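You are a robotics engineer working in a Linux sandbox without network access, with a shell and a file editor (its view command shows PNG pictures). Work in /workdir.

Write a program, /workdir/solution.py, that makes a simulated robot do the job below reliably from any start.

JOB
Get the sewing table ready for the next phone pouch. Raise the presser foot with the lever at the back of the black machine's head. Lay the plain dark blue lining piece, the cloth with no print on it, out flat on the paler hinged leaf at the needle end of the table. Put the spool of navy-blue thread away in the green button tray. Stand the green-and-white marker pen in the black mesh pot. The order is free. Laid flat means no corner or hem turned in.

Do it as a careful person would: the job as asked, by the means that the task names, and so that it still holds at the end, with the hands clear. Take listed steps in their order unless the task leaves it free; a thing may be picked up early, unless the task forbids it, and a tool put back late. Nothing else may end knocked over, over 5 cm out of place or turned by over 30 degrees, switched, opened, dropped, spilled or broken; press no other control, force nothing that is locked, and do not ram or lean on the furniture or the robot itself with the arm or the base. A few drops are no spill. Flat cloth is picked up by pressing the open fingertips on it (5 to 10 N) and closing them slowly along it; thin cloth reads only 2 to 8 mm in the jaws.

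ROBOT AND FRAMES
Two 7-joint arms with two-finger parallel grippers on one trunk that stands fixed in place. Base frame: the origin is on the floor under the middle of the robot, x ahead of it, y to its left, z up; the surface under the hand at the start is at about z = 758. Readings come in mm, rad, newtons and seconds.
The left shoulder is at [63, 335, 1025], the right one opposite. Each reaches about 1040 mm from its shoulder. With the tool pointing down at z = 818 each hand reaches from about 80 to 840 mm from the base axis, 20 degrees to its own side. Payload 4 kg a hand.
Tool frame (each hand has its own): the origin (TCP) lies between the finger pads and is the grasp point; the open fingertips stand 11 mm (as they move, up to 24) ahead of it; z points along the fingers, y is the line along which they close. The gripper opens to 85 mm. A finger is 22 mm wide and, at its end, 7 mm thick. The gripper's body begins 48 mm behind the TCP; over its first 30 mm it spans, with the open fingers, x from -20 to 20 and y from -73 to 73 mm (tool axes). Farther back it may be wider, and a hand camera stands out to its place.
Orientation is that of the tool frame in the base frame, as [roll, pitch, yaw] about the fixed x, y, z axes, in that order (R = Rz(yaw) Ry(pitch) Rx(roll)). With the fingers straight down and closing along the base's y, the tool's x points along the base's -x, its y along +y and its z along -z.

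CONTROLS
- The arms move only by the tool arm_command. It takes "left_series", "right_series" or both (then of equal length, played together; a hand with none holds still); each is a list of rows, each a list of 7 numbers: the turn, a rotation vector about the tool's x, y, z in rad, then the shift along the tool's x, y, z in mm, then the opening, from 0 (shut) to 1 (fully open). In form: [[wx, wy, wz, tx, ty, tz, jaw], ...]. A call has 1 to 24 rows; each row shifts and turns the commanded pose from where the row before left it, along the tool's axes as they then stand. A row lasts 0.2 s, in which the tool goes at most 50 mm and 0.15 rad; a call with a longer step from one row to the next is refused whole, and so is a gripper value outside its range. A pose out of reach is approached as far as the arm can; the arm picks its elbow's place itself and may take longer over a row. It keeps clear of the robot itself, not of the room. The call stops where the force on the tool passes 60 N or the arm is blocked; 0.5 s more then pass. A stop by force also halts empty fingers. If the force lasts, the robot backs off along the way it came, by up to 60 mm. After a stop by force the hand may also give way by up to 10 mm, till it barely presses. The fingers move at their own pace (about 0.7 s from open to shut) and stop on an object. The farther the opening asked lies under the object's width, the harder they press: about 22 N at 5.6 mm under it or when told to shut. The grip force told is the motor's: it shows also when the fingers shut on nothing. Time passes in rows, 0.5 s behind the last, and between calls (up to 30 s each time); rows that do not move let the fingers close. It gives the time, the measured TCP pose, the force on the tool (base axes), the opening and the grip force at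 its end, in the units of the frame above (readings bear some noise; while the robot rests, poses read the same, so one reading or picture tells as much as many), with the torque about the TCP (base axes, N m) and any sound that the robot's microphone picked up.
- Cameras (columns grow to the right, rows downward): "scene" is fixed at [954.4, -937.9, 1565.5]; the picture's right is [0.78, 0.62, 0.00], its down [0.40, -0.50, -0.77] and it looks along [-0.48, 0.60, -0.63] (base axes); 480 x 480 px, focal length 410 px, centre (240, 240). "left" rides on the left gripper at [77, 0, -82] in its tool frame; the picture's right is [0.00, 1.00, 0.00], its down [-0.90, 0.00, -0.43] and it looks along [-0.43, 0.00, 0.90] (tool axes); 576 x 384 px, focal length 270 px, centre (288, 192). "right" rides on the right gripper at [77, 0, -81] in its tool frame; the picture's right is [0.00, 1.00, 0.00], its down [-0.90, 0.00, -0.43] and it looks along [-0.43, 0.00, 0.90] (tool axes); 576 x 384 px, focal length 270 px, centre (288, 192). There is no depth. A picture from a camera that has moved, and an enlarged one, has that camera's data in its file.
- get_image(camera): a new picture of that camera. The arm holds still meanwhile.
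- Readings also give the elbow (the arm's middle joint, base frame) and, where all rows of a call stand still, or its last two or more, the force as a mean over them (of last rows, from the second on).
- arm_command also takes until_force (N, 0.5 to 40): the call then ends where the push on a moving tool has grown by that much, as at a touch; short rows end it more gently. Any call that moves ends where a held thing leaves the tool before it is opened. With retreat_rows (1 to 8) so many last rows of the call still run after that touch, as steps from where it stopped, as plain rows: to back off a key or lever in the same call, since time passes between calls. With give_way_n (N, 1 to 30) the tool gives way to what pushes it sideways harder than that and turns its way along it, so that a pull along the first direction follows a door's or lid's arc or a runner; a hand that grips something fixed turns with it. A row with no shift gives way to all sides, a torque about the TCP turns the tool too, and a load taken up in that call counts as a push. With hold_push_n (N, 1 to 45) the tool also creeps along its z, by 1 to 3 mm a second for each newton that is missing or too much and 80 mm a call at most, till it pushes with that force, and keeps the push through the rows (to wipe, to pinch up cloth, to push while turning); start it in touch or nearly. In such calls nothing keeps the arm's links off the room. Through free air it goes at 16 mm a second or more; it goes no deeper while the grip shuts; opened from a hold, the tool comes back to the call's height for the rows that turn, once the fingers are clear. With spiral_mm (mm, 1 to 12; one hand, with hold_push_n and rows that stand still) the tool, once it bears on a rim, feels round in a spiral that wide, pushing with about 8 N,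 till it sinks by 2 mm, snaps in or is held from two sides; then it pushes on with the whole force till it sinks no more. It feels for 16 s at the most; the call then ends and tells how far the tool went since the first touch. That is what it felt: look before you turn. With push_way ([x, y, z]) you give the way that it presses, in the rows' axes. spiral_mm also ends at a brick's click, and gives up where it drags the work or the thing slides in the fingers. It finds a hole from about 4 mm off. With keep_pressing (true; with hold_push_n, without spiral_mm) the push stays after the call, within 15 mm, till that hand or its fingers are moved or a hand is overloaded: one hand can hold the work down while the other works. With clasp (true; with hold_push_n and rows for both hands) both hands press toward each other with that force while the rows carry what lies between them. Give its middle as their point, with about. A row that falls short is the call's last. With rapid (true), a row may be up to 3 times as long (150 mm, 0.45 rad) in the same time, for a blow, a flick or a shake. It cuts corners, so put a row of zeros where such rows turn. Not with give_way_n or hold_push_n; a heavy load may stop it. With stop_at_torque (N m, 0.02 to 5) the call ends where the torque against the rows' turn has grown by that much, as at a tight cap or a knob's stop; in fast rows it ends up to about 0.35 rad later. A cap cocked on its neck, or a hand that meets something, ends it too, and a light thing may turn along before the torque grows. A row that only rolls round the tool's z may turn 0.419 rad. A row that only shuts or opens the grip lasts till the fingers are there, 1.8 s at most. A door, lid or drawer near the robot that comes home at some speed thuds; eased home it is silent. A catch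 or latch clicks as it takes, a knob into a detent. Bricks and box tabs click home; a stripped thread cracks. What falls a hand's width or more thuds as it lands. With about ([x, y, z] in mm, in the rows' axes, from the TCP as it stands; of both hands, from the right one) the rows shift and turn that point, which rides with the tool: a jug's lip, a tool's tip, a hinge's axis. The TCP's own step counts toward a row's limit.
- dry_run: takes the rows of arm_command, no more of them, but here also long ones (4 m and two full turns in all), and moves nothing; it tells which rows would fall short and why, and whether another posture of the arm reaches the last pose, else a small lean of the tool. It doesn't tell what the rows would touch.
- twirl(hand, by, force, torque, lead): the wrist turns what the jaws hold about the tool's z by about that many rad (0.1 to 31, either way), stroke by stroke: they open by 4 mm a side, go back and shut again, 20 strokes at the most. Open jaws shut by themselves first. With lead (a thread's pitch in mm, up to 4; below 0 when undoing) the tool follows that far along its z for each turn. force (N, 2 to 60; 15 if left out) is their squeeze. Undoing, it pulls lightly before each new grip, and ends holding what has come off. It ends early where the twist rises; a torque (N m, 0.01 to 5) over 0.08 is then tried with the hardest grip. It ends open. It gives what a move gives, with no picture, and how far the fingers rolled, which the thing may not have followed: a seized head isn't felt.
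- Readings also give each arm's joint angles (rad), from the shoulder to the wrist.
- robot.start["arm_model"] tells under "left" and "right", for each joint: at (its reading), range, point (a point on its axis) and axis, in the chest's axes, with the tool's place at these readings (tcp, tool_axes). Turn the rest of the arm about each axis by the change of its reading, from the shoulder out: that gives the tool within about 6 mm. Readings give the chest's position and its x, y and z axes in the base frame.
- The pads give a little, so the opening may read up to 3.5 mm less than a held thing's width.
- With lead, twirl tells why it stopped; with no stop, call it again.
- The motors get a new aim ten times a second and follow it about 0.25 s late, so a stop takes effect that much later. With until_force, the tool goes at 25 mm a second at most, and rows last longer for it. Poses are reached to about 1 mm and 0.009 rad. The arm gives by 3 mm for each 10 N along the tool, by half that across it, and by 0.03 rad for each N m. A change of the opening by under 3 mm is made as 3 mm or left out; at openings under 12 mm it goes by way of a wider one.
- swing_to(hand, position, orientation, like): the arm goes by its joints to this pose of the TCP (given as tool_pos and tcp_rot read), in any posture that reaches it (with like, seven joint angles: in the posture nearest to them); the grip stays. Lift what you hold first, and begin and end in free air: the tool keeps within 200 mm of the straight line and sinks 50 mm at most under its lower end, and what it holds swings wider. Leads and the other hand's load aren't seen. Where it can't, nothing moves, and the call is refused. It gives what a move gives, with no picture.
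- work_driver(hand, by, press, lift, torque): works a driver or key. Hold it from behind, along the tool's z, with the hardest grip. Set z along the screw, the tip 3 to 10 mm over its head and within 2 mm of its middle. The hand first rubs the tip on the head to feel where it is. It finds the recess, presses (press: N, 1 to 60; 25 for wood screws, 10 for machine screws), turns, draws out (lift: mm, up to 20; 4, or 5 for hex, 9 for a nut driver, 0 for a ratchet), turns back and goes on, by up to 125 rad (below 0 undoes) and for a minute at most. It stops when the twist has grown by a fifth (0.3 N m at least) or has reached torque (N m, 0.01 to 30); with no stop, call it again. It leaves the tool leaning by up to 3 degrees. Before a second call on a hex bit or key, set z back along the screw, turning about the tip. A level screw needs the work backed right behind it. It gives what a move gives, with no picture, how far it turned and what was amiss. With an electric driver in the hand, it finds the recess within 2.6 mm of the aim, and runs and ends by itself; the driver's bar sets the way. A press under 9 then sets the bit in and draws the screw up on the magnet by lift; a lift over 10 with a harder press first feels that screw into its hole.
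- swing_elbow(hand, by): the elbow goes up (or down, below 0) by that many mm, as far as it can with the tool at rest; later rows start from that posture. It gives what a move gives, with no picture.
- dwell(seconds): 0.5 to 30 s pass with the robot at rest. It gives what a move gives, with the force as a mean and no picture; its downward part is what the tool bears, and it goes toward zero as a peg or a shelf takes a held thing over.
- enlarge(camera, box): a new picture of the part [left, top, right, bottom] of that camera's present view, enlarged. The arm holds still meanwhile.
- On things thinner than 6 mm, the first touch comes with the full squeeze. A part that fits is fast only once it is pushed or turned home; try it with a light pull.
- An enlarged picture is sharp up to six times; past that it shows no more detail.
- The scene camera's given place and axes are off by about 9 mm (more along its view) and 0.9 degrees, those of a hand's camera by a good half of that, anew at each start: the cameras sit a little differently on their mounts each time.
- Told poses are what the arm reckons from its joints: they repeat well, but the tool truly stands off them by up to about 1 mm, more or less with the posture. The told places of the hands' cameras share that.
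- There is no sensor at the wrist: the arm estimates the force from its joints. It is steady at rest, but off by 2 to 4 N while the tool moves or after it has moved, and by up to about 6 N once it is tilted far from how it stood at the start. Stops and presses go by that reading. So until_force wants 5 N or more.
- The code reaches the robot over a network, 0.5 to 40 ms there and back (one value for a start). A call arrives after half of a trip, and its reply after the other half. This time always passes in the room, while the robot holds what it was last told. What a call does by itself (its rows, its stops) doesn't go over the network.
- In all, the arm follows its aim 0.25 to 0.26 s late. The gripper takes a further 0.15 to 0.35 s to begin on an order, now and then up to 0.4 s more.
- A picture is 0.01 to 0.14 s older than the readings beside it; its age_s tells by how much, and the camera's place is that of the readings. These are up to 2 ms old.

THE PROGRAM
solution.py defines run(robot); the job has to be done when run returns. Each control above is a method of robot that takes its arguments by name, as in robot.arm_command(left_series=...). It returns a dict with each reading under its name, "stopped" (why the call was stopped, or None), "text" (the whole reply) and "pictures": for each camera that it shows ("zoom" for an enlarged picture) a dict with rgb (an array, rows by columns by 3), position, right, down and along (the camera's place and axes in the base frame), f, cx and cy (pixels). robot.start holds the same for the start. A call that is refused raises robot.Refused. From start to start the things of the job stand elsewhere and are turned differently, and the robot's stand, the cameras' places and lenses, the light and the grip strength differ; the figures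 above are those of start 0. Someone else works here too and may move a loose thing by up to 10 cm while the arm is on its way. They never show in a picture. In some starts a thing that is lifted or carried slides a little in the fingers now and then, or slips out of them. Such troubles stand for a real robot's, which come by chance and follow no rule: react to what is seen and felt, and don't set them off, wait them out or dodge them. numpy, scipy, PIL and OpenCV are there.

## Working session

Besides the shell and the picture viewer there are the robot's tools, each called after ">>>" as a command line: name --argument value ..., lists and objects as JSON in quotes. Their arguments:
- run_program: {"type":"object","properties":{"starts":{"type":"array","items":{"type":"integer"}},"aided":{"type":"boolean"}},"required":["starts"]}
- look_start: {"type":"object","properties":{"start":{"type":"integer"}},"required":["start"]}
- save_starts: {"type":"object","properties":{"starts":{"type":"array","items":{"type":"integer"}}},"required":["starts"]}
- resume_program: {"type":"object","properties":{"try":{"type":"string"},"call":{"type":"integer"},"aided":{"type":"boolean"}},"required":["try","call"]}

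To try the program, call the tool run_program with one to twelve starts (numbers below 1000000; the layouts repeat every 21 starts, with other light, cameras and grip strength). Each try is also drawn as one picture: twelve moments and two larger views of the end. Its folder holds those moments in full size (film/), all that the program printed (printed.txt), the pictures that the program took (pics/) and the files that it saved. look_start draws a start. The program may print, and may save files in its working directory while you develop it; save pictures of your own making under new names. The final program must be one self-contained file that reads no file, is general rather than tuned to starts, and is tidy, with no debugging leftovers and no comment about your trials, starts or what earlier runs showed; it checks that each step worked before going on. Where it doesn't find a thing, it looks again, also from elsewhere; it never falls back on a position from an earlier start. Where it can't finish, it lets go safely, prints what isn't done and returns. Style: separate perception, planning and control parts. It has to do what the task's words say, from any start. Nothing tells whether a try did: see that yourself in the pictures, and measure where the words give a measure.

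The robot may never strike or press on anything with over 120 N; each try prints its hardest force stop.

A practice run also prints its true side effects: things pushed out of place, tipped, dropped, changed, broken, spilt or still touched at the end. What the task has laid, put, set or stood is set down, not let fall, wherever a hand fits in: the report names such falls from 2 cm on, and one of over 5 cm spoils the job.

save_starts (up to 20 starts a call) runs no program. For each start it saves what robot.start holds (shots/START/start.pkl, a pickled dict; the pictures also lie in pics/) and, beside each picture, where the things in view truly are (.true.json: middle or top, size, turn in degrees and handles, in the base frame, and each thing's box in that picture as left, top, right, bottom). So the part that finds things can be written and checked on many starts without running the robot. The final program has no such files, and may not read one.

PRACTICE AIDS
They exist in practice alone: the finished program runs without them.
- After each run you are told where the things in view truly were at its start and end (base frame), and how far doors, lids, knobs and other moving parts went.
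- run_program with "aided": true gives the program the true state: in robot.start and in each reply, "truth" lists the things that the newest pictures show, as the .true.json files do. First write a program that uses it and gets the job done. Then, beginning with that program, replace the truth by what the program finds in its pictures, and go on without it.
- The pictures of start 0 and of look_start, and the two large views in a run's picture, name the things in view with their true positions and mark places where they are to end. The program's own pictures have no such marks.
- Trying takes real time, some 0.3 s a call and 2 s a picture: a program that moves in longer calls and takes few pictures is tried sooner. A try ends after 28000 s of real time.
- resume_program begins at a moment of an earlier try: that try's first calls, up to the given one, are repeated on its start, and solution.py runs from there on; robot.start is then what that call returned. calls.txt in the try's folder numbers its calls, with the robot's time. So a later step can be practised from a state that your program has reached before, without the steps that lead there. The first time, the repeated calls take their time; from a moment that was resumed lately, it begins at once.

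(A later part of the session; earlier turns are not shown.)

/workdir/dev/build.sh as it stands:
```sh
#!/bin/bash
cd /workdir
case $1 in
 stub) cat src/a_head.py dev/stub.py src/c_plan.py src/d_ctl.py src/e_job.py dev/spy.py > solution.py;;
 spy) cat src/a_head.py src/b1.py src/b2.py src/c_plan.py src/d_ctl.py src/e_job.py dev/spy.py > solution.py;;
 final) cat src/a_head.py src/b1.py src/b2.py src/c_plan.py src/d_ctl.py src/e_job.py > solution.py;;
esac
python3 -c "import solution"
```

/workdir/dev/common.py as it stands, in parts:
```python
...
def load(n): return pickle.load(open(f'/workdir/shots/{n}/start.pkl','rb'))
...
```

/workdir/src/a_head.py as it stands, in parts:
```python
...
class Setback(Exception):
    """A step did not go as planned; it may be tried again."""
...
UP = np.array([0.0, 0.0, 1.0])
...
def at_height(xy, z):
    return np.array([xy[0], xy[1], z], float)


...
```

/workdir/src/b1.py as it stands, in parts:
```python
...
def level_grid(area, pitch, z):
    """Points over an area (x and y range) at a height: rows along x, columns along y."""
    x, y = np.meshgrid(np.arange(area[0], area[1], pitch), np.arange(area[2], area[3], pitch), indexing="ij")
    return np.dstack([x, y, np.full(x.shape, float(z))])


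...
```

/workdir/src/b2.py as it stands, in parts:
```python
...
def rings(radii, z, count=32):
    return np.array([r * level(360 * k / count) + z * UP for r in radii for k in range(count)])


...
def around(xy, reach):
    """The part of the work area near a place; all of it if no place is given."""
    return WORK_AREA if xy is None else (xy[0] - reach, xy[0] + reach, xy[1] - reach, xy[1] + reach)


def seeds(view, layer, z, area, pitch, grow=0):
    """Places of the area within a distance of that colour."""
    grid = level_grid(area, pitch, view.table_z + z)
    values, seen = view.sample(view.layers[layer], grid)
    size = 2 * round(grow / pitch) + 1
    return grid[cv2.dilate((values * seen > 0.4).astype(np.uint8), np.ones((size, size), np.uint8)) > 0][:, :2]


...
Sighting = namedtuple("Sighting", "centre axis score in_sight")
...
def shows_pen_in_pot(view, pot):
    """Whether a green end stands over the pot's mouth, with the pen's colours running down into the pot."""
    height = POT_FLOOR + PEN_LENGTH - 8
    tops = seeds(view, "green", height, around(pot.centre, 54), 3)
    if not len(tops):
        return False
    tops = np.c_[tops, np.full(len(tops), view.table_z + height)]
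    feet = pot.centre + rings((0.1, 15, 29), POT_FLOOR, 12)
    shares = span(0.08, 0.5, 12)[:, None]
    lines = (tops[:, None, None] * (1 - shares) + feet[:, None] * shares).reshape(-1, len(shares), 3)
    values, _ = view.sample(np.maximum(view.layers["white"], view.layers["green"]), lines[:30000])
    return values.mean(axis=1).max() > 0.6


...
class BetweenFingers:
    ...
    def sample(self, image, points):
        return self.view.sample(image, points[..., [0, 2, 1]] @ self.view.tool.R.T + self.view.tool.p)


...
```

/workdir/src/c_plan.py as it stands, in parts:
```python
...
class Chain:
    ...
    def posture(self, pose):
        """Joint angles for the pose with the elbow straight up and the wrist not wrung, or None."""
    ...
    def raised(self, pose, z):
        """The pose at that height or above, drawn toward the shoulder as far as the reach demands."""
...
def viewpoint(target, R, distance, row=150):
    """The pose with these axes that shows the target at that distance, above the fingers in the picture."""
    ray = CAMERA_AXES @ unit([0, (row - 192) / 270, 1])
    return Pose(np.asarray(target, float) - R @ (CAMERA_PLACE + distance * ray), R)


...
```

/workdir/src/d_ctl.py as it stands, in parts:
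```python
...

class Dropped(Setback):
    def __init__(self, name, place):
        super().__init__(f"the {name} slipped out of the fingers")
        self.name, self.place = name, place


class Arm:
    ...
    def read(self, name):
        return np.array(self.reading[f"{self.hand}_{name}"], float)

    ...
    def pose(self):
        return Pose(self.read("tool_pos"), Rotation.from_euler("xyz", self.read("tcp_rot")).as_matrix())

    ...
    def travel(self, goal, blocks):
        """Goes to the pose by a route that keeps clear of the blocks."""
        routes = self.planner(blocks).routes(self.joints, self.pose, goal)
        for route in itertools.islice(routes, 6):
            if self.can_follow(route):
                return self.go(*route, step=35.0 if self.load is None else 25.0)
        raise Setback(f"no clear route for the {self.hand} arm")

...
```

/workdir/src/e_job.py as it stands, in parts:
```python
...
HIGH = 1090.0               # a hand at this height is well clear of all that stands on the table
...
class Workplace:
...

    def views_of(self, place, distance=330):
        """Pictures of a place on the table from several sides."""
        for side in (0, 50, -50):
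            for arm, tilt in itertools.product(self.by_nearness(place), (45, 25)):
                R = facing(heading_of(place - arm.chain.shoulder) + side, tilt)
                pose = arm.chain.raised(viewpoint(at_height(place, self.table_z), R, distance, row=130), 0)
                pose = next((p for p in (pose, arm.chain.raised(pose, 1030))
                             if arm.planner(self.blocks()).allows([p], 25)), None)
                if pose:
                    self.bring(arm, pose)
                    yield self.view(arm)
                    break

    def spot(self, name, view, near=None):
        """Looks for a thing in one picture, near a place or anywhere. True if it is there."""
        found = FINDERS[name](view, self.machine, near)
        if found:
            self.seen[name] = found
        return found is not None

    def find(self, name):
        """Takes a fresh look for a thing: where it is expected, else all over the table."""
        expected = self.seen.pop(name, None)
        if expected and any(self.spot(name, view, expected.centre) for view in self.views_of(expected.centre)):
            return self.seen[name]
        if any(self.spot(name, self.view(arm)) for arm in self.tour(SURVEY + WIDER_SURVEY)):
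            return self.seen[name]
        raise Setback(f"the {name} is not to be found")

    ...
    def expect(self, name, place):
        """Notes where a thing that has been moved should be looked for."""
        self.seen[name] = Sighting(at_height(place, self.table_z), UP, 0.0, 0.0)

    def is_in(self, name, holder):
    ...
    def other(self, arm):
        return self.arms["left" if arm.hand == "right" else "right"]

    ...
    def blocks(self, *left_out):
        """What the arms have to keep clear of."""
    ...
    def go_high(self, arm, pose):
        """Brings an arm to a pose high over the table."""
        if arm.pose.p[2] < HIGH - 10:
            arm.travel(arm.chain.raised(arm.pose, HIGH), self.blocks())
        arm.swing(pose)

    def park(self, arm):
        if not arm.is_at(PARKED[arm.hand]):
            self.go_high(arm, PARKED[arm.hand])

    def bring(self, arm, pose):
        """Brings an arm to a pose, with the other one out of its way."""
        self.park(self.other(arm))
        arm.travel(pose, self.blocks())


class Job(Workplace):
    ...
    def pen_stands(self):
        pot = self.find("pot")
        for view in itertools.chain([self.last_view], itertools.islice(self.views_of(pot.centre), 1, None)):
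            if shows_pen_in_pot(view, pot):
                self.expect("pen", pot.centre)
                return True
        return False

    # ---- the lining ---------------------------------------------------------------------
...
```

View /workdir/dev/m.png

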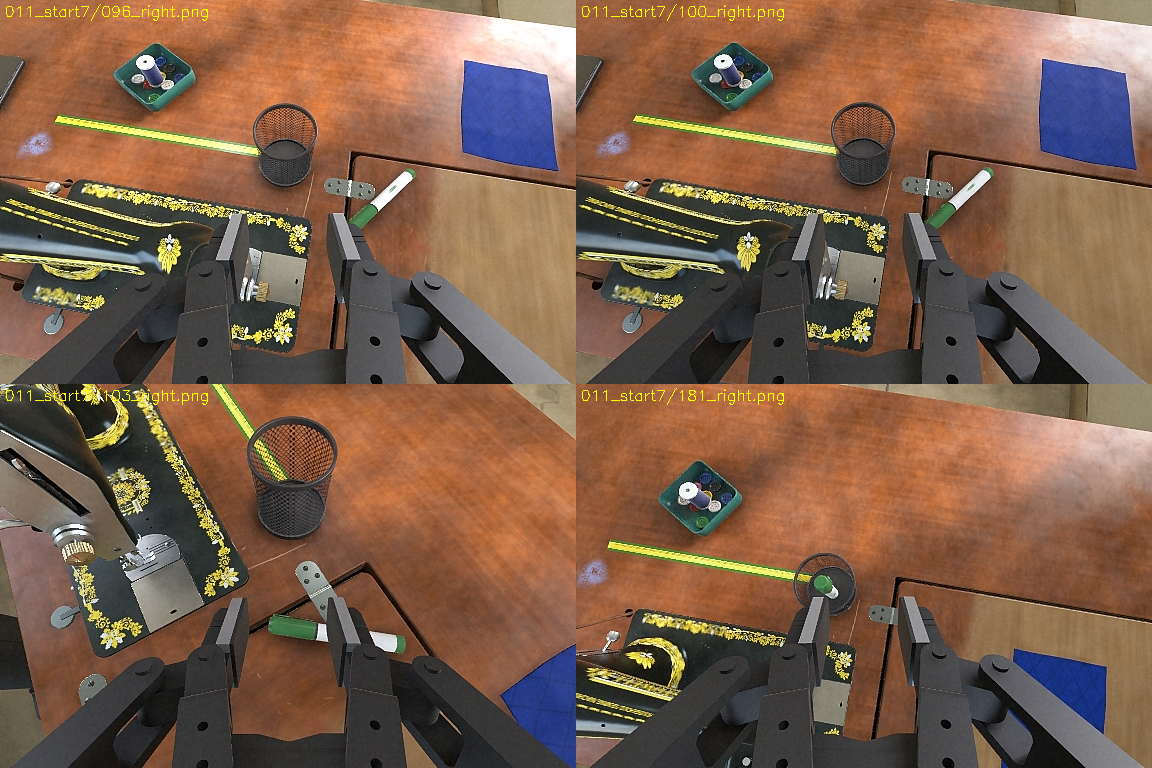

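```bash
cd /workdir && python3 - <<'E'
import re
def sub(f,a,b):
    s=open(f).read();assert s.count(a)==1,(f,a,s.count(a));open(f,'w').write(s.replace(a,b))
sub('src/b2.py','''    tops = seeds(view, "green", height, around(pot.centre, 54), 3)
    if not len(tops):
        return False
    tops = np.c_[tops, np.full(len(tops), view.table_z + height)]
''','''    tops = level_grid(around(pot.centre, 54), 3, view.table_z + height).reshape(-1, 3)
    green, _ = view.sample(view.layers["green"], tops[:, None] + rings((2, 5), 0, 8))
    tops = tops[green.mean(axis=1) > 0.7]
    if not len(tops):
        return False
''')
sub('src/b2.py','''Whether a green end stands over''','''Whether a solid green end stands over''')
sub('src/e_job.py','''    def views_of(self, place, distance=330):
        """Pictures of a place on the table from several sides."""
        for side in (0, 50, -50):
''','''    def views_of(self, place, sides=(0, 50, -50), distance=330):
        """Pictures of a place on the table from several sides."""
        for side in sides:
''')
sub('src/e_job.py','''        expected = self.seen.pop(name, None)
        if expected and any(self.spot(name, view, expected.centre) for view in self.views_of(expected.centre)):
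            return self.seen[name]
''','''        expected = self.seen.get(name)
        if expected:
            self.expect(name, expected.centre)
            if any(self.spot(name, view, expected.centre) for view in self.views_of(expected.centre)):
                return self.seen[name]
''')
sub('src/e_job.py','''        """Notes where a thing that has been moved should be looked for."""
        self.seen[name] = Sighting(at_height(place, self.table_z), UP, 0.0, 0.0)
''','''        """Notes where a thing that may have moved should be looked for."""
        self.seen[name] = Sighting(place, UP, 0.0, 0.0)
''')
sub('src/e_job.py','''        """Brings an arm to a pose, with the other one out of its way."""
        self.park(self.other(arm))
        arm.travel(pose, self.blocks())
''','''        """Brings an arm to a pose, with the other one out of its way; if need be, by way of a fresh posture."""
        self.park(self.other(arm))
        try:
            arm.travel(pose, self.blocks())
        except NoRoute:
            self.go_high(arm, arm.chain.raised(pose, HIGH))
            arm.travel(pose, self.blocks())
''')
sub('src/d_ctl.py','''raise Setback(f"no clear route for the {self.hand} arm")''','''raise NoRoute(f"no clear route for the {self.hand} arm")''')
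sub('src/d_ctl.py','''class Dropped(Setback):
''','''class NoRoute(Setback):
    """The arm, in its present posture, has no clear way to a pose."""


class Dropped(Setback):
    """The load left the fingers at a place."""

''')
sub('src/e_job.py','''        pot = self.find("pot")
        for view in itertools.chain([self.last_view], itertools.islice(self.views_of(pot.centre), 1, None)):
            if shows_pen_in_pot(view, pot):
                self.expect("pen", pot.centre)
                return True
        return False
''','''        """Two pictures from different sides have to show the pen in the pot."""
        pot, votes = self.find("pot"), 0
        for view in itertools.chain([self.last_view], self.views_of(pot.centre, sides=(45, -45))):
            votes += shows_pen_in_pot(view, pot)
            if votes == 2:
                self.expect("pen", pot.centre)
                return True
        return False
''')
E
grep -n "expect(" src/e_job.py; python3 -c "
import json
for t in json.load(open('/workdir/shots/7/pics/000_scene.true.json')) if False else []: pass
"; ls shots/7 shots/7/pics 2>/dev/null | head -20; python3 dev/ev.py inpot runs/011_start7 runs/011_start9 runs/010_start*
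```

```text
107:            self.expect(name, expected.centre)
118:    def expect(self, name, place):
230:        self.expect(grip.load.name, place_in(grip.pose, grip.load.rod.centre))
252:                self.expect(holder, before)
267:                    self.expect(arm.load.name, place)
285:                    self.expect(load.name, target)
361:                self.expect("pen", pot.centre)
395:            self.expect("lining", lining.centre + shift)
414:                self.expect(setback.name, setback.place)
429:                self.expect(drop.name, drop.place)
shots/7:
pics
start.pkl

shots/7/pics:
000_left.json
000_left.png
000_left.true.json
000_right.json
000_right.png
000_right.true.json
000_scene.json
000_scene.png
000_scene.true.json
not in pot [(0.0, '9/20'), (0.0, '9/5'), (0.0, '9/53'), (0.05, '7/101')] in pot [(1.0, '10/74'), (1.0, '10/89'), (1.0, '14/81'), (1.0, '15/76'), (1.0, '16/75'), (1.0, '2/77')] 16
```

```bash
cd /workdir && python3 - <<'E'
def sub(f,a,b):
    s=open(f).read();assert s.count(a)==1,(f,a,s.count(a));open(f,'w').write(s.replace(a,b))
sub('src/e_job.py','''"""Pictures of a place on the table from several sides."""''','''"""Pictures of a place from several sides."""''')
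sub('src/e_job.py','viewpoint(at_height(place, self.table_z), R, distance, row=130)','viewpoint(place, R, distance, row=130)')
sub('src/e_job.py','self.expect(setback.name, setback.place)','self.expect(setback.name, at_height(setback.place, self.table_z))')
sub('src/e_job.py','self.expect(drop.name, drop.place)','self.expect(drop.name, at_height(drop.place, self.table_z))')
E
dev/build.sh spy; python3 -c "
import json
d=json.load(open('/workdir/shots/7/pics/000_scene.true.json'))
for t in (d if isinstance(d,list) else d.get('things',d)): print(str(t)[:170])
"
```

```text
{'name': 'presser foot lever', 'centre': [449.0, -197.0, 839.0], 'handles': [[443.0, -197.0, 826.0]], 'moves': 'turns', 'axis': [0.0, 1.0, 0.0], 'pivot': [465.0, -197.0, 
{'name': 'quilted lining piece', 'centre': [838.0, -578.0, 759.0], 'corners': [[737.0, -648.0, 759.0], [934.0, -659.0, 758.0], [942.0, -511.0, 758.0], [744.0, -500.0, 759
{'name': 'table leaf top', 'top': [530.0, -600.0, 758.0], 'size': [300.0, 320.0], 'yaw': 90.0}
{'name': 'navy thread spool', 'centre': [500.0, 18.0, 968.0], 'size': [28.0, 28.0, 43.0], 'yaw': 90.0, 'tilt': 0, 'foot_top_z': [947.0, 990.0], 'box': [255, 270, 270, 295
{'name': 'button tray', 'centre': [789.0, 31.0, 771.0], 'size': [100.0, 100.0, 26.0], 'yaw': 150.0, 'tilt': 0, 'foot_top_z': [758.0, 784.0], 'box': [110, 381, 168, 434]}
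{'name': 'marker pen', 'centre': [480.0, -370.0, 767.0], 'size': [135.0, 20.0, 18.0], 'yaw': 90.0, 'tilt': 0, 'foot_top_z': [758.0, 776.0], 'box': [181, 220, 204, 252]}
{'name': 'pen pot', 'centre': [672.0, -219.0, 807.0], 'size': [80.0, 80.0, 98.0], 'yaw': -165.0, 'tilt': 0, 'foot_top_z': [758.0, 856.0], 'box': [126, 262, 167, 314]}
{'name': 'bobbin winder lever', 'centre': [469.0, 62.0, 954.0], 'handles': [[459.0, 62.0, 960.0]], 'moves': 'turns', 'axis': [0.0, 0.0, 1.0], 'pivot': [486.0, 62.0, 950.0
{'name': 'winder spindle', 'centre': [512.0, 58.0, 950.0], 'moves': 'turns', 'axis': [0.0, 0.0, 1.0], 'pivot': [512.0, 58.0, 946.0], 'now': 0.0, 'shut_open': [0.0, 360.0]
{'name': 'foot pressure screw', 'centre': [483.0, -196.0, 956.0], 'handles': [[483.0, -196.0, 959.0]], 'moves': 'turns', 'axis': [0.0, 0.0, -1.0], 'pivot': [483.0, -196.0
{'name': 'hand wheel', 'centre': [500.0, 119.0, 903.0], 'handles': [[500.0, 126.0, 963.0]], 'moves': 'turns', 'axis': [0.0, 1.0, 0.0], 'pivot': [500.0, 107.0, 903.0], 'no
{'name': 'hand crank', 'centre': [500.0, 198.0, 956.0], 'handles': [[500.0, 215.0, 968.0]], 'moves': 'turns', 'axis': [0.0, -1.0, 0.0], 'pivot': [500.0, 170.0, 903.0], 'n
{'name': 'stitch length lever', 'centre': [552.0, 56.0, 829.0], 'handles': [[554.0, 56.0, 828.0]], 'moves': 'turns', 'axis': [0.0, 1.0, 0.0], 'pivot': [505.0, 56.0, 848.0
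{'name': 'needle bar', 'centre': [496.0, -199.0, 865.0], 'moves': 'slides', 'axis': [0.0, 0.0, -1.0], 'now': 7.7, 'shut_open': [-3.0, 29.0]}
{'name': 'thread tension dial', 'centre': [481.0, -222.0, 861.0], 'handles': [[481.0, -231.0, 861.0]], 'moves': 'turns', 'axis': [0.0, 1.0, 0.0], 'pivot': [481.0, -220.0,
{'name': 'presser foot', 'centre': [484.0, -200.0, 816.0], 'moves': 'slides', 'axis': [0.0, 0.0, 1.0], 'now': -0.0, 'shut_open': [0.0, 10.0], 'box': [211, 268, 222, 281]}
```

>>> run_program --starts '[8,13,17,18,19,21,22,23]' --aided true

```text
start 8: the program ran to its end; ended at 273 s after 148 calls; force stops 0; side effects: none; picture: runs/012_start8/film.png
truly, at the start (base frame, mm): presser foot lever middle [449.0, -197.0, 839.0], turned to -0.0 degrees (shut 0.0, open 80.0); quilted lining piece middle [838.0, -578.0, 759.0], its own corners [[934.0, -659.0, 758.0], [942.0, -511.0, 758.0], [744.0, -500.0, 759.0], [737.0, -648.0, 759.0]], 100% lying open; table leaf top top [530.0, -600.0, 758.0], turned 90.0 degrees; navy thread spool middle [500.0, 18.0, 968.0], turned 90.0 degrees; button tray middle [792.0, 71.0, 771.0], turned 69.0 degrees; marker pen middle [480.0, -370.0, 767.0], turned 90.0 degrees; pen pot middle [811.0, -224.0, 807.0], turned -157.0 degrees; bobbin winder lever middle [469.0, 62.0, 954.0], turned to 0.0 degrees (shut 0.0, open 50.0); foot pressure screw middle [483.0, -196.0, 956.0], turned to 0.0 degrees (shut -180.0, open 180.0); winder spindle middle [512.0, 58.0, 950.0], turned to 0.0 degrees (shut 0.0, open 360.0); thread take-up lever middle [500.0, -213.0, 920.0], slid to -0.0 (shut -35.0, open 12.0); hand wheel middle [500.0, 119.0, 903.0], turned to -0.0 degrees (shut 0.0, open 360.0); needle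 bar middle [496.0, -199.0, 865.0], slid to 7.7 (shut -3.0, open 29.0); hand crank middle [500.0, 198.0, 956.0], turned to -0.0 degrees (shut 0.0, open 360.0); thread tension dial middle [481.0, -222.0, 861.0], turned to 0.0 degrees (shut -120.0, open 120.0); presser foot middle [484.0, -200.0, 816.0], slid to -0.0 (shut 0.0, open 10.0)
truly, at the end (base frame, mm): presser foot lever middle [430.0, -197.0, 882.0], turned to 80.0 degrees (shut 0.0, open 80.0); quilted lining piece middle [529.0, -600.0, 759.0], its own corners [[625.0, -680.0, 758.0], [632.0, -532.0, 758.0], [434.0, -523.0, 759.0], [428.0, -671.0, 759.0]], 100% lying open; table leaf top top [530.0, -600.0, 758.0], turned 90.0 degrees; navy thread spool middle [790.0, 72.0, 787.0], turned 103.0 degrees; button tray middle [792.0, 71.0, 771.0], turned 69.0 degrees; marker pen middle [821.0, -219.0, 830.0], turned 23.0 degrees; pen pot middle [811.0, -224.0, 807.0], turned -157.0 degrees; hand crank middle [500.0, 198.0, 956.0], turned to -0.0 degrees (shut 0.0, open 360.0); pink thread spool middle [395.0, 430.0, 779.0], turned 90.0 degrees; white thread spool middle [422.0, 494.0, 779.0], turned 90.0 degrees; black thread spool middle [379.0, 524.0, 779.0], turned 90.0 degrees; yellow thread spool middle [406.0, 592.0, 779.0], turned 90.0 degrees; pencil middle [545.0, 500.0, 762.0], turned 93.0 degrees; white marking chalk middle [472.0, 599.0, 761.0], turned 115.0 degrees; hand wheel middle [500.0, 119.0, 903.0], turned to -0.0 degrees (shut 0.0, open 360.0); table leaf middle [529.0, -551.0, 749.0], turned to -0.0 degrees (shut 0.0, open 119.0)
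truly, parts that move: presser foot lever turns from 0 (shut) to 80 (open) degrees: -0 at the start, -0 to 80 on the way, 80 at the end; bobbin winder lever turns from 0 (shut) to 50 (open) degrees: 0 at the start, 0 to 0 on the way, 0 at the end; foot pressure screw turns from -180 (shut) to 180 (open) degrees: 0 at the start, 0 to 0 on the way, 0 at the end; winder spindle turns from 0 (shut) to 360 (open) degrees: 0 at the start, 0 to 0 on the way, 0 at the end; thread take-up lever slides from -35 (shut) to 12 (open) mm: -0 at the start, -0 to -0 on the way, -0 at the end; hand wheel turns from 0 (shut) to 360 (open) degrees: -0 at the start, -0 to -0 on the way, -0 at the end; needle bar slides from -3 (shut) to 29 (open) mm: 7.7 at the start, 7.7 to 7.7 on the way, 7.7 at the end; hand crank turns from 0 (shut) to 360 (open) degrees: -0 at the start, -0 to -0 on the way, -0 at the end
Setback: the pen slipped out of the fingers.
The table is ready.

start 13: the program ran to its end; ended at 224 s after 117 calls; force stops 0; side effects: none; picture: runs/012_start13/film.png
truly, at the start (base frame, mm): presser foot lever middle [449.0, -97.0, 839.0], turned to -0.0 degrees (shut 0.0, open 80.0); quilted lining piece middle [838.0, -478.0, 759.0], its own corners [[934.0, -559.0, 758.0], [942.0, -411.0, 758.0], [744.0, -400.0, 759.0], [737.0, -548.0, 759.0]], 100% lying open; table leaf top top [530.0, -500.0, 758.0], turned 90.0 degrees; navy thread spool middle [500.0, 118.0, 968.0], turned 90.0 degrees; button tray middle [877.0, 64.0, 771.0], turned -83.0 degrees; marker pen middle [480.0, -270.0, 767.0], turned 90.0 degrees; pen pot middle [823.0, -265.0, 807.0], turned -130.0 degrees; foot pressure screw middle [483.0, -96.0, 956.0], turned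 to 0.0 degrees (shut -180.0, open 180.0); bobbin winder lever middle [468.0, 162.0, 954.0], turned to 0.0 degrees (shut 0.0, open 50.0); winder spindle middle [512.0, 158.0, 950.0], turned to 0.0 degrees (shut 0.0, open 360.0); thread take-up lever middle [500.0, -113.0, 920.0], slid to -0.0 (shut -35.0, open 12.0); thread tension dial middle [481.0, -122.0, 861.0], turned to 0.0 degrees (shut -120.0, open 120.0); hand wheel middle [500.0, 219.0, 903.0], turned to -0.0 degrees (shut 0.0, open 360.0); hand crank middle [500.0, 298.0, 956.0], turned to -0.0 degrees (shut 0.0, open 360.0); presser foot middle [484.0, -100.0, 816.0], slid to -0.0 (shut 0.0, open 10.0)
truly, at the end (base frame, mm): presser foot lever middle [430.0, -97.0, 882.0], turned to 80.0 degrees (shut 0.0, open 80.0); quilted lining piece middle [529.0, -500.0, 759.0], its own corners [[625.0, -580.0, 758.0], [633.0, -432.0, 758.0], [435.0, -422.0, 759.0], [428.0, -570.0, 759.0]], 100% lying open; table leaf top top [530.0, -500.0, 758.0], turned 90.0 degrees; navy thread spool middle [876.0, 65.0, 787.0], turned 95.0 degrees; button tray middle [877.0, 64.0, 771.0], turned -83.0 degrees; marker pen middle [825.0, -269.0, 830.0], turned 65.0 degrees; pen pot middle [823.0, -265.0, 807.0], turned -130.0 degrees; hand crank middle [500.0, 298.0, 956.0], turned to -0.0 degrees (shut 0.0, open 360.0); hand wheel middle [500.0, 219.0, 903.0], turned to -0.0 degrees (shut 0.0, open 360.0); bobbin winder lever middle [468.0, 162.0, 954.0], turned to 0.0 degrees (shut 0.0, open 50.0); pink thread spool middle [395.0, 530.0, 779.0], turned 90.0 degrees; white thread spool middle [422.0, 594.0, 779.0], turned 90.0 degrees; empty bobbin middle [470.0, 535.0, 764.0], turned 90.0 degrees; black thread spool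 middle [379.0, 624.0, 779.0], turned 90.0 degrees; pink bobbin middle [488.0, 583.0, 764.0], turned 90.0 degrees; yellow thread spool middle [406.0, 692.0, 779.0], turned 90.0 degrees
truly, parts that move: presser foot lever turns from 0 (shut) to 80 (open) degrees: -0 at the start, -0 to 80 on the way, 80 at the end; foot pressure screw turns from -180 (shut) to 180 (open) degrees: 0 at the start, 0 to 0 on the way, 0 at the end; bobbin winder lever turns from 0 (shut) to 50 (open) degrees: 0 at the start, 0 to 0 on the way, 0 at the end; winder spindle turns from 0 (shut) to 360 (open) degrees: 0 at the start, 0 to 0 on the way, 0 at the end; thread take-up lever slides from -35 (shut) to 12 (open) mm: -0 at the start, -0 to -0 on the way, -0 at the end; thread tension dial turns from -120 (shut) to 120 (open) degrees: 0 at the start, 0 to 0 on the way, 0 at the end; hand wheel turns from 0 (shut) to 360 (open) degrees: -0 at the start, -0 to -0 on the way, -0 at the end; hand crank turns from 0 (shut) to 360 (open) degrees: -0 at the start, -0 to -0 on the way, -0 at the end
The table is ready.

start 17: the program ran to its end; ended at 217 s after 113 calls; force stops 0; side effects: none; picture: runs/012_start17/film.png
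truly, at the start (base frame, mm): presser foot lever middle [449.0, -197.0, 839.0], turned to -0.0 degrees (shut 0.0, open 80.0); quilted lining piece middle [838.0, -578.0, 759.0], its own corners [[934.0, -659.0, 758.0], [942.0, -511.0, 758.0], [744.0, -500.0, 759.0], [737.0, -648.0, 759.0]], 100% lying open; table leaf top top [530.0, -600.0, 758.0], turned 90.0 degrees; navy thread spool middle [500.0, 18.0, 968.0], turned 90.0 degrees; button tray middle [766.0, -97.0, 771.0], turned -89.0 degrees; marker pen middle [480.0, -370.0, 767.0], turned 90.0 degrees; pen pot middle [893.0, -305.0, 807.0], turned 95.0 degrees; bobbin winder lever middle [469.0, 62.0, 954.0], turned to 0.0 degrees (shut 0.0, open 50.0); winder spindle middle [512.0, 58.0, 950.0], turned to 0.0 degrees (shut 0.0, open 360.0); foot pressure screw middle [483.0, -196.0, 956.0], turned to 0.0 degrees (shut -180.0, open 180.0); thread take-up lever middle [500.0, -213.0, 920.0], slid to -0.0 (shut -35.0, open 12.0); hand wheel middle [500.0, 119.0, 903.0], turned to -0.0 degrees (shut 0.0, open 360.0); hand crank middle [500.0, 198.0, 956.0], turned to -0.0 degrees (shut 0.0, open 360.0); needle bar middle [496.0, -199.0, 865.0], slid to 7.7 (shut -3.0, open 29.0); thread tension dial middle [481.0, -222.0, 861.0], turned to 0.0 degrees (shut -120.0, open 120.0); stitch length lever middle [552.0, 56.0, 829.0], turned to 22.0 degrees (shut 30.0, open -28.0)
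truly, at the end (base frame, mm): presser foot lever middle [430.0, -197.0, 882.0], turned to 80.0 degrees (shut 0.0, open 80.0); quilted lining piece middle [530.0, -599.0, 759.0], its own corners [[626.0, -679.0, 758.0], [634.0, -531.0, 758.0], [436.0, -520.0, 759.0], [429.0, -668.0, 759.0]], 100% lying open; table leaf top top [530.0, -600.0, 758.0], turned 90.0 degrees; navy thread spool middle [767.0, -96.0, 787.0], turned 70.0 degrees; button tray middle [766.0, -97.0, 771.0], turned -89.0 degrees; marker pen middle [895.0, -306.0, 830.0], turned 0.0 degrees; pen pot middle [893.0, -305.0, 807.0], turned 95.0 degrees; hand crank middle [500.0, 198.0, 956.0], turned to -0.0 degrees (shut 0.0, open 360.0); pink thread spool middle [395.0, 430.0, 779.0], turned 90.0 degrees; hand wheel middle [500.0, 119.0, 903.0], turned to -0.0 degrees (shut 0.0, open 360.0); table leaf middle [529.0, -551.0, 749.0], turned to -0.0 degrees (shut 0.0, open 119.0); bobbin winder lever middle [469.0, 62.0, 954.0], turned to 0.0 degrees (shut 0.0, open 50.0)
truly, parts that move: presser foot lever turns from 0 (shut) to 80 (open) degrees: -0 at the start, -0 to 80 on the way, 80 at the end; bobbin winder lever turns from 0 (shut) to 50 (open) degrees: 0 at the start, 0 to 0 on the way, 0 at the end; winder spindle turns from 0 (shut) to 360 (open) degrees: 0 at the start, 0 to 0 on the way, 0 at the end; foot pressure screw turns from -180 (shut) to 180 (open) degrees: 0 at the start, 0 to 0 on the way, 0 at the end; thread take-up lever slides from -35 (shut) to 12 (open) mm: -0 at the start, -0 to -0 on the way, -0 at the end; hand wheel turns from 0 (shut) to 360 (open) degrees: -0 at the start, -0 to -0 on the way, -0 at the end; hand crank turns from 0 (shut) to 360 (open) degrees: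 -0 at the start, -0 to -0 on the way, -0 at the end; needle bar slides from -3 (shut) to 29 (open) mm: 7.7 at the start, 7.7 to 7.7 on the way, 7.7 at the end
The table is ready.

start 18: the program ran to its end; ended at 223 s after 119 calls; force stops 0; side effects: none; picture: runs/012_start18/film.png
truly, at the start (base frame, mm): presser foot lever middle [399.0, -147.0, 839.0], turned to -0.0 degrees (shut 0.0, open 80.0); quilted lining piece middle [788.0, -528.0, 759.0], its own corners [[884.0, -609.0, 758.0], [892.0, -461.0, 758.0], [694.0, -450.0, 759.0], [687.0, -598.0, 759.0]], 100% lying open; table leaf top top [480.0, -550.0, 758.0], turned 90.0 degrees; navy thread spool middle [450.0, 68.0, 968.0], turned 90.0 degrees; button tray middle [891.0, 29.0, 771.0], turned -100.0 degrees; marker pen middle [430.0, -320.0, 767.0], turned 90.0 degrees; pen pot middle [740.0, -249.0, 807.0], turned 11.0 degrees; foot pressure screw middle [433.0, -146.0, 956.0], turned to 0.0 degrees (shut -180.0, open 180.0); bobbin winder lever middle [419.0, 112.0, 954.0], turned to 0.0 degrees (shut 0.0, open 50.0); winder spindle middle [462.0, 108.0, 950.0], turned to 0.0 degrees (shut 0.0, open 360.0); thread tension dial middle [431.0, -172.0, 861.0], turned to 0.0 degrees (shut -120.0, open 120.0); hand wheel middle [450.0, 169.0, 903.0], turned to -0.0 degrees (shut 0.0, open 360.0); hand crank middle [450.0, 248.0, 956.0], turned to -0.0 degrees (shut 0.0, open 360.0); presser foot middle [434.0, -150.0, 816.0], slid to -0.0 (shut 0.0, open 10.0)
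truly, at the end (base frame, mm): presser foot lever middle [380.0, -147.0, 882.0], turned to 80.0 degrees (shut 0.0, open 80.0); quilted lining piece middle [477.0, -545.0, 759.0], its own corners [[573.0, -626.0, 758.0], [581.0, -477.0, 758.0], [384.0, -466.0, 759.0], [376.0, -614.0, 759.0]], 100% lying open; table leaf top top [480.0, -550.0, 758.0], turned 90.0 degrees; navy thread spool middle [887.0, 29.0, 787.0], turned 103.0 degrees; button tray middle [891.0, 29.0, 771.0], turned -100.0 degrees; marker pen middle [740.0, -248.0, 830.0], turned 1.0 degrees; pen pot middle [740.0, -249.0, 807.0], turned 11.0 degrees; hand crank middle [450.0, 248.0, 956.0], turned to -0.0 degrees (shut 0.0, open 360.0); pink thread spool middle [345.0, 480.0, 779.0], turned 90.0 degrees; hand wheel middle [450.0, 169.0, 903.0], turned to -0.0 degrees (shut 0.0, open 360.0); white thread spool middle [372.0, 544.0, 779.0], turned 90.0 degrees; bobbin winder lever middle [419.0, 112.0, 954.0], turned to 0.0 degrees (shut 0.0, open 50.0); black thread spool middle [329.0, 574.0, 779.0], turned 90.0 degrees; pencil middle [495.0, 550.0, 762.0], turned 93.0 degrees; yellow thread spool middle [356.0, 642.0, 779.0], turned 90.0 degrees; table leaf middle [479.0, -501.0, 749.0], turned to -0.0 degrees (shut 0.0, open 119.0)
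truly, parts that move: presser foot lever turns from 0 (shut) to 80 (open) degrees: -0 at the start, -0 to 80 on the way, 80 at the end; foot pressure screw turns from -180 (shut) to 180 (open) degrees: 0 at the start, 0 to 0 on the way, 0 at the end; bobbin winder lever turns from 0 (shut) to 50 (open) degrees: 0 at the start, 0 to 0 on the way, 0 at the end; winder spindle turns from 0 (shut) to 360 (open) degrees: 0 at the start, 0 to 0 on the way, 0 at the end; thread tension dial turns from -120 (shut) to 120 (open) degrees: 0 at the start, 0 to 0 on the way, 0 at the end; hand wheel turns from 0 (shut) to 360 (open) degrees: -0 at the start, -0 to -0 on the way, -0 at the end; hand crank turns from 0 (shut) to 360 (open) degrees: -0 at the start, -0 to -0 on the way, -0 at the end; presser foot slides from 0 (shut) to 10 (open) mm: -0 at the start, -0 to 8.3 on the way, 8.3 at the end
The table is ready.

start 19: the program ran to its end; ended at 215 s after 117 calls; force stops 0; side effects: none; picture: runs/012_start19/film.png
truly, at the start (base frame, mm): presser foot lever middle [449.0, -97.0, 839.0], turned to -0.0 degrees (shut 0.0, open 80.0); quilted lining piece middle [838.0, -478.0, 759.0], its own corners [[934.0, -559.0, 758.0], [942.0, -411.0, 758.0], [744.0, -400.0, 759.0], [737.0, -548.0, 759.0]], 100% lying open; table leaf top top [530.0, -500.0, 758.0], turned 90.0 degrees; navy thread spool middle [500.0, 118.0, 968.0], turned 90.0 degrees; button tray middle [856.0, 66.0, 771.0], turned 25.0 degrees; marker pen middle [480.0, -270.0, 767.0], turned 90.0 degrees; pen pot middle [818.0, -310.0, 807.0], turned -13.0 degrees; foot pressure screw middle [483.0, -96.0, 956.0], turned to 0.0 degrees (shut -180.0, open 180.0); thread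 take-up lever middle [500.0, -113.0, 920.0], slid to -0.0 (shut -35.0, open 12.0); bobbin winder lever middle [468.0, 162.0, 954.0], turned to 0.0 degrees (shut 0.0, open 50.0); winder spindle middle [512.0, 158.0, 950.0], turned to 0.0 degrees (shut 0.0, open 360.0); needle bar middle [496.0, -99.0, 865.0], slid to 7.7 (shut -3.0, open 29.0); thread tension dial middle [481.0, -122.0, 861.0], turned to 0.0 degrees (shut -120.0, open 120.0); hand wheel middle [500.0, 219.0, 903.0], turned to -0.0 degrees (shut 0.0, open 360.0); presser foot middle [484.0, -100.0, 816.0], slid to -0.0 (shut 0.0, open 10.0); hand crank middle [500.0, 298.0, 956.0], turned to -0.0 degrees (shut 0.0, open 360.0)
truly, at the end (base frame, mm): presser foot lever middle [430.0, -97.0, 882.0], turned to 80.0 degrees (shut 0.0, open 80.0); quilted lining piece middle [529.0, -496.0, 759.0], its own corners [[625.0, -576.0, 758.0], [632.0, -428.0, 758.0], [435.0, -418.0, 759.0], [428.0, -567.0, 759.0]], 100% lying open; table leaf top top [530.0, -500.0, 758.0], turned 90.0 degrees; navy thread spool middle [857.0, 66.0, 787.0], turned 97.0 degrees; button tray middle [856.0, 66.0, 771.0], turned 25.0 degrees; marker pen middle [818.0, -311.0, 830.0], turned 0.0 degrees; pen pot middle [818.0, -310.0, 807.0], turned -13.0 degrees; hand crank middle [500.0, 298.0, 956.0], turned to -0.0 degrees (shut 0.0, open 360.0); hand wheel middle [500.0, 219.0, 903.0], turned to -0.0 degrees (shut 0.0, open 360.0)
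truly, parts that move: presser foot lever turns from 0 (shut) to 80 (open) degrees: -0 at the start, -0 to 80 on the way, 80 at the end; foot pressure screw turns from -180 (shut) to 180 (open) degrees: 0 at the start, 0 to 0 on the way, 0 at the end; thread take-up lever slides from -35 (shut) to 12 (open) mm: -0 at the start, -0 to -0 on the way, -0 at the end; bobbin winder lever turns from 0 (shut) to 50 (open) degrees: 0 at the start, 0 to 0 on the way, 0 at the end; winder spindle turns from 0 (shut) to 360 (open) degrees: 0 at the start, 0 to 0 on the way, 0 at the end; needle bar slides from -3 (shut) to 29 (open) mm: 7.7 at the start, 7.7 to 7.7 on the way, 7.7 at the end; thread tension dial turns from -120 (shut) to 120 (open) degrees: 0 at the start, 0 to 0 on the way, 0 at the end; hand wheel turns from 0 (shut) to 360 (open) degrees: -0 at the start, -0 to -0 on the way, -0 at the end
The table is ready.

start 21: the program ran to its end; ended at 241 s after 118 calls; force stops 0; side effects: none; picture: runs/012_start21/film.png
truly, at the start (base frame, mm): presser foot lever middle [399.0, -147.0, 839.0], turned to -0.0 degrees (shut 0.0, open 80.0); quilted lining piece middle [788.0, -528.0, 759.0], its own corners [[884.0, -609.0, 758.0], [892.0, -461.0, 758.0], [694.0, -450.0, 759.0], [687.0, -598.0, 759.0]], 100% lying open; table leaf top top [480.0, -550.0, 758.0], turned 90.0 degrees; navy thread spool middle [450.0, 68.0, 968.0], turned 90.0 degrees; button tray middle [689.0, 69.0, 771.0], turned 161.0 degrees; marker pen middle [430.0, -320.0, 767.0], turned 90.0 degrees; pen pot middle [755.0, -168.0, 807.0], turned -149.0 degrees; foot pressure screw middle [433.0, -146.0, 956.0], turned to 0.0 degrees (shut -180.0, open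 180.0); winder spindle middle [462.0, 108.0, 950.0], turned to 0.0 degrees (shut 0.0, open 360.0); bobbin winder lever middle [419.0, 112.0, 954.0], turned to 0.0 degrees (shut 0.0, open 50.0); thread take-up lever middle [450.0, -163.0, 920.0], slid to -0.0 (shut -35.0, open 12.0); hand wheel middle [450.0, 169.0, 903.0], turned to -0.0 degrees (shut 0.0, open 360.0); needle bar middle [446.0, -149.0, 865.0], slid to 7.7 (shut -3.0, open 29.0); thread tension dial middle [431.0, -172.0, 861.0], turned to 0.0 degrees (shut -120.0, open 120.0); hand crank middle [450.0, 248.0, 956.0], turned to -0.0 degrees (shut 0.0, open 360.0); presser foot middle [434.0, -150.0, 816.0], slid to -0.0 (shut 0.0, open 10.0)
truly, at the end (base frame, mm): presser foot lever middle [380.0, -147.0, 882.0], turned to 80.0 degrees (shut 0.0, open 80.0); quilted lining piece middle [480.0, -548.0, 759.0], its own corners [[576.0, -629.0, 758.0], [583.0, -480.0, 758.0], [386.0, -470.0, 759.0], [379.0, -619.0, 759.0]], 100% lying open; table leaf top top [480.0, -550.0, 758.0], turned 90.0 degrees; navy thread spool middle [691.0, 68.0, 787.0], turned 87.0 degrees; button tray middle [689.0, 69.0, 771.0], turned 161.0 degrees; marker pen middle [756.0, -170.0, 830.0], turned 36.0 degrees; pen pot middle [755.0, -168.0, 807.0], turned -149.0 degrees; hand crank middle [450.0, 248.0, 956.0], turned to -0.0 degrees (shut 0.0, open 360.0); pink thread spool middle [345.0, 480.0, 779.0], turned 90.0 degrees; hand wheel middle [450.0, 169.0, 903.0], turned to -0.0 degrees (shut 0.0, open 360.0); white thread spool middle [372.0, 544.0, 779.0], turned 90.0 degrees; bobbin winder lever middle [419.0, 112.0, 954.0], turned to 0.0 degrees (shut 0.0, open 50.0); black thread spool middle [329.0, 574.0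, 779.0], turned 90.0 degrees; pencil middle [495.0, 550.0, 762.0], turned 93.0 degrees; yellow thread spool middle [356.0, 642.0, 779.0], turned 90.0 degrees; table leaf middle [479.0, -501.0, 749.0], turned to -0.0 degrees (shut 0.0, open 119.0)
truly, parts that move: presser foot lever turns from 0 (shut) to 80 (open) degrees: -0 at the start, -0 to 80 on the way, 80 at the end; foot pressure screw turns from -180 (shut) to 180 (open) degrees: 0 at the start, 0 to 0 on the way, 0 at the end; winder spindle turns from 0 (shut) to 360 (open) degrees: 0 at the start, 0 to 0 on the way, 0 at the end; bobbin winder lever turns from 0 (shut) to 50 (open) degrees: 0 at the start, 0 to 0 on the way, 0 at the end; thread take-up lever slides from -35 (shut) to 12 (open) mm: -0 at the start, -0 to -0 on the way, -0 at the end; hand wheel turns from 0 (shut) to 360 (open) degrees: -0 at the start, -0 to -0 on the way, -0 at the end; needle bar slides from -3 (shut) to 29 (open) mm: 7.7 at the start, 7.7 to 7.7 on the way, 7.7 at the end; thread tension dial turns from -120 (shut) to 120 (open) degrees: 0 at the start, 0 to 0 on the way, 0 at the end
The table is ready.

start 22: the program ran to its end; ended at 212 s after 112 calls; force stops 0; side effects: none; picture: runs/012_start22/film.png
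truly, at the start (base frame, mm): presser foot lever middle [399.0, -147.0, 839.0], turned to -0.0 degrees (shut 0.0, open 80.0); quilted lining piece middle [788.0, -528.0, 759.0], its own corners [[884.0, -609.0, 758.0], [892.0, -461.0, 758.0], [694.0, -450.0, 759.0], [687.0, -598.0, 759.0]], 100% lying open; table leaf top top [480.0, -550.0, 758.0], turned 90.0 degrees; navy thread spool middle [450.0, 68.0, 968.0], turned 90.0 degrees; button tray middle [843.0, -107.0, 771.0], turned 115.0 degrees; marker pen middle [430.0, -320.0, 767.0], turned 90.0 degrees; pen pot middle [848.0, -331.0, 807.0], turned 31.0 degrees; winder spindle middle [462.0, 108.0, 950.0], turned to 0.0 degrees (shut 0.0, open 360.0); bobbin winder lever middle [419.0, 112.0, 954.0], turned to 0.0 degrees (shut 0.0, open 50.0); foot pressure screw middle [433.0, -146.0, 956.0], turned to 0.0 degrees (shut -180.0, open 180.0); thread take-up lever middle [450.0, -163.0, 920.0], slid to -0.0 (shut -35.0, open 12.0); hand wheel middle [450.0, 169.0, 903.0], turned to -0.0 degrees (shut 0.0, open 360.0); hand crank middle [450.0, 248.0, 956.0], turned to -0.0 degrees (shut 0.0, open 360.0); needle bar middle [446.0, -149.0, 865.0], slid to 7.7 (shut -3.0, open 29.0); thread tension dial middle [431.0, -172.0, 861.0], turned to 0.0 degrees (shut -120.0, open 120.0); presser foot middle [434.0, -150.0, 816.0], slid to -0.0 (shut 0.0, open 10.0)
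truly, at the end (base frame, mm): presser foot lever middle [380.0, -147.0, 882.0], turned to 80.0 degrees (shut 0.0, open 80.0); quilted lining piece middle [478.0, -546.0, 759.0], its own corners [[576.0, -625.0, 758.0], [580.0, -476.0, 758.0], [382.0, -470.0, 759.0], [378.0, -618.0, 759.0]], 100% lying open; table leaf top top [480.0, -550.0, 758.0], turned 90.0 degrees; navy thread spool middle [842.0, -106.0, 787.0], turned 60.0 degrees; button tray middle [843.0, -107.0, 771.0], turned 115.0 degrees; marker pen middle [845.0, -330.0, 829.0], turned -4.0 degrees; pen pot middle [848.0, -331.0, 807.0], turned 31.0 degrees; hand crank middle [450.0, 248.0, 956.0], turned to -0.0 degrees (shut 0.0, open 360.0); pink thread spool middle [345.0, 480.0, 779.0], turned 90.0 degrees; hand wheel middle [450.0, 169.0, 903.0], turned to -0.0 degrees (shut 0.0, open 360.0); white thread spool middle [372.0, 544.0, 779.0], turned 90.0 degrees; bobbin winder lever middle [419.0, 112.0, 954.0], turned to 0.0 degrees (shut 0.0, open 50.0); black thread spool middle [329.0, 574.0, 779.0], turned 90.0 degrees; pencil middle [495.0, 550.0, 762.0], turned 93.0 degrees; yellow thread spool middle [356.0, 642.0, 779.0], turned 90.0 degrees; table leaf middle [479.0, -501.0, 749.0], turned to -0.0 degrees (shut 0.0, open 119.0)
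truly, parts that move: presser foot lever turns from 0 (shut) to 80 (open) degrees: -0 at the start, -0 to 80 on the way, 80 at the end; winder spindle turns from 0 (shut) to 360 (open) degrees: 0 at the start, 0 to 0 on the way, 0 at the end; bobbin winder lever turns from 0 (shut) to 50 (open) degrees: 0 at the start, 0 to 0 on the way, 0 at the end; foot pressure screw turns from -180 (shut) to 180 (open) degrees: 0 at the start, 0 to 0 on the way, 0 at the end; thread take-up lever slides from -35 (shut) to 12 (open) mm: -0 at the start, -0 to -0 on the way, -0 at the end; hand wheel turns from 0 (shut) to 360 (open) degrees: -0 at the start, -0 to -0 on the way, -0 at the end; hand crank turns from 0 (shut) to 360 (open) degrees: -0 at the start, -0 to -0 on the way, -0 at the end; needle bar slides from -3 (shut) to 29 (open) mm: 7.7 at the start, 7.7 to 7.7 on the way, 7.7 at the end
The table is ready.

start 23: the program ran to its end; ended at 221 s after 118 calls; force stops 0; side effects: none; picture: runs/012_start23/film.png
truly, at the start (base frame, mm): presser foot lever middle [399.0, -147.0, 839.0], turned to -0.0 degrees (shut 0.0, open 80.0); quilted lining piece middle [788.0, -528.0, 759.0], its own corners [[884.0, -609.0, 758.0], [892.0, -461.0, 758.0], [694.0, -450.0, 759.0], [687.0, -598.0, 759.0]], 100% lying open; table leaf top top [480.0, -550.0, 758.0], turned 90.0 degrees; navy thread spool middle [450.0, 68.0, 968.0], turned 90.0 degrees; button tray middle [859.0, 61.0, 771.0], turned -129.0 degrees; marker pen middle [430.0, -320.0, 767.0], turned 90.0 degrees; pen pot middle [769.0, -292.0, 807.0], turned -106.0 degrees; foot pressure screw middle [433.0, -146.0, 956.0], turned to 0.0 degrees (shut -180.0, open 180.0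); winder spindle middle [462.0, 108.0, 950.0], turned to 0.0 degrees (shut 0.0, open 360.0); bobbin winder lever middle [419.0, 112.0, 954.0], turned to 0.0 degrees (shut 0.0, open 50.0); needle bar middle [446.0, -149.0, 865.0], slid to 7.7 (shut -3.0, open 29.0); hand wheel middle [450.0, 169.0, 903.0], turned to -0.0 degrees (shut 0.0, open 360.0); thread tension dial middle [431.0, -172.0, 861.0], turned to 0.0 degrees (shut -120.0, open 120.0); hand crank middle [450.0, 248.0, 956.0], turned to -0.0 degrees (shut 0.0, open 360.0); presser foot middle [434.0, -150.0, 816.0], slid to -0.0 (shut 0.0, open 10.0); slide plate middle [450.0, -194.0, 759.0], slid to 0.0 (shut 0.0, open 52.0)
truly, at the end (base frame, mm): presser foot lever middle [380.0, -147.0, 882.0], turned to 80.0 degrees (shut 0.0, open 80.0); quilted lining piece middle [479.0, -553.0, 759.0], its own corners [[575.0, -634.0, 758.0], [582.0, -486.0, 758.0], [385.0, -475.0, 759.0], [377.0, -623.0, 759.0]], 100% lying open; table leaf top top [480.0, -550.0, 758.0], turned 90.0 degrees; navy thread spool middle [859.0, 62.0, 787.0], turned 94.0 degrees; button tray middle [859.0, 61.0, 771.0], turned -129.0 degrees; marker pen middle [770.0, -292.0, 830.0], turned -32.0 degrees; pen pot middle [769.0, -292.0, 807.0], turned -106.0 degrees; hand crank middle [450.0, 248.0, 956.0], turned to -0.0 degrees (shut 0.0, open 360.0); pink thread spool middle [345.0, 480.0, 779.0], turned 90.0 degrees; hand wheel middle [450.0, 169.0, 903.0], turned to -0.0 degrees (shut 0.0, open 360.0); white thread spool middle [372.0, 544.0, 779.0], turned 90.0 degrees; bobbin winder lever middle [419.0, 112.0, 954.0], turned to 0.0 degrees (shut 0.0, open 50.0); black thread spool middle [329.0, 574.0, 779.0], turned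 90.0 degrees; pencil middle [495.0, 550.0, 762.0], turned 93.0 degrees; yellow thread spool middle [356.0, 642.0, 779.0], turned 90.0 degrees; table leaf middle [479.0, -501.0, 749.0], turned to -0.0 degrees (shut 0.0, open 119.0)
truly, parts that move: presser foot lever turns from 0 (shut) to 80 (open) degrees: -0 at the start, -0 to 80 on the way, 80 at the end; foot pressure screw turns from -180 (shut) to 180 (open) degrees: 0 at the start, 0 to 0 on the way, 0 at the end; winder spindle turns from 0 (shut) to 360 (open) degrees: 0 at the start, 0 to 0 on the way, 0 at the end; bobbin winder lever turns from 0 (shut) to 50 (open) degrees: 0 at the start, 0 to 0 on the way, 0 at the end; needle bar slides from -3 (shut) to 29 (open) mm: 7.7 at the start, 7.7 to 7.7 on the way, 7.7 at the end; hand wheel turns from 0 (shut) to 360 (open) degrees: -0 at the start, -0 to -0 on the way, -0 at the end; thread tension dial turns from -120 (shut) to 120 (open) degrees: 0 at the start, 0 to 0 on the way, 0 at the end; hand crank turns from 0 (shut) to 360 (open) degrees: -0 at the start, -0 to -0 on the way, -0 at the end
The table is ready.
```

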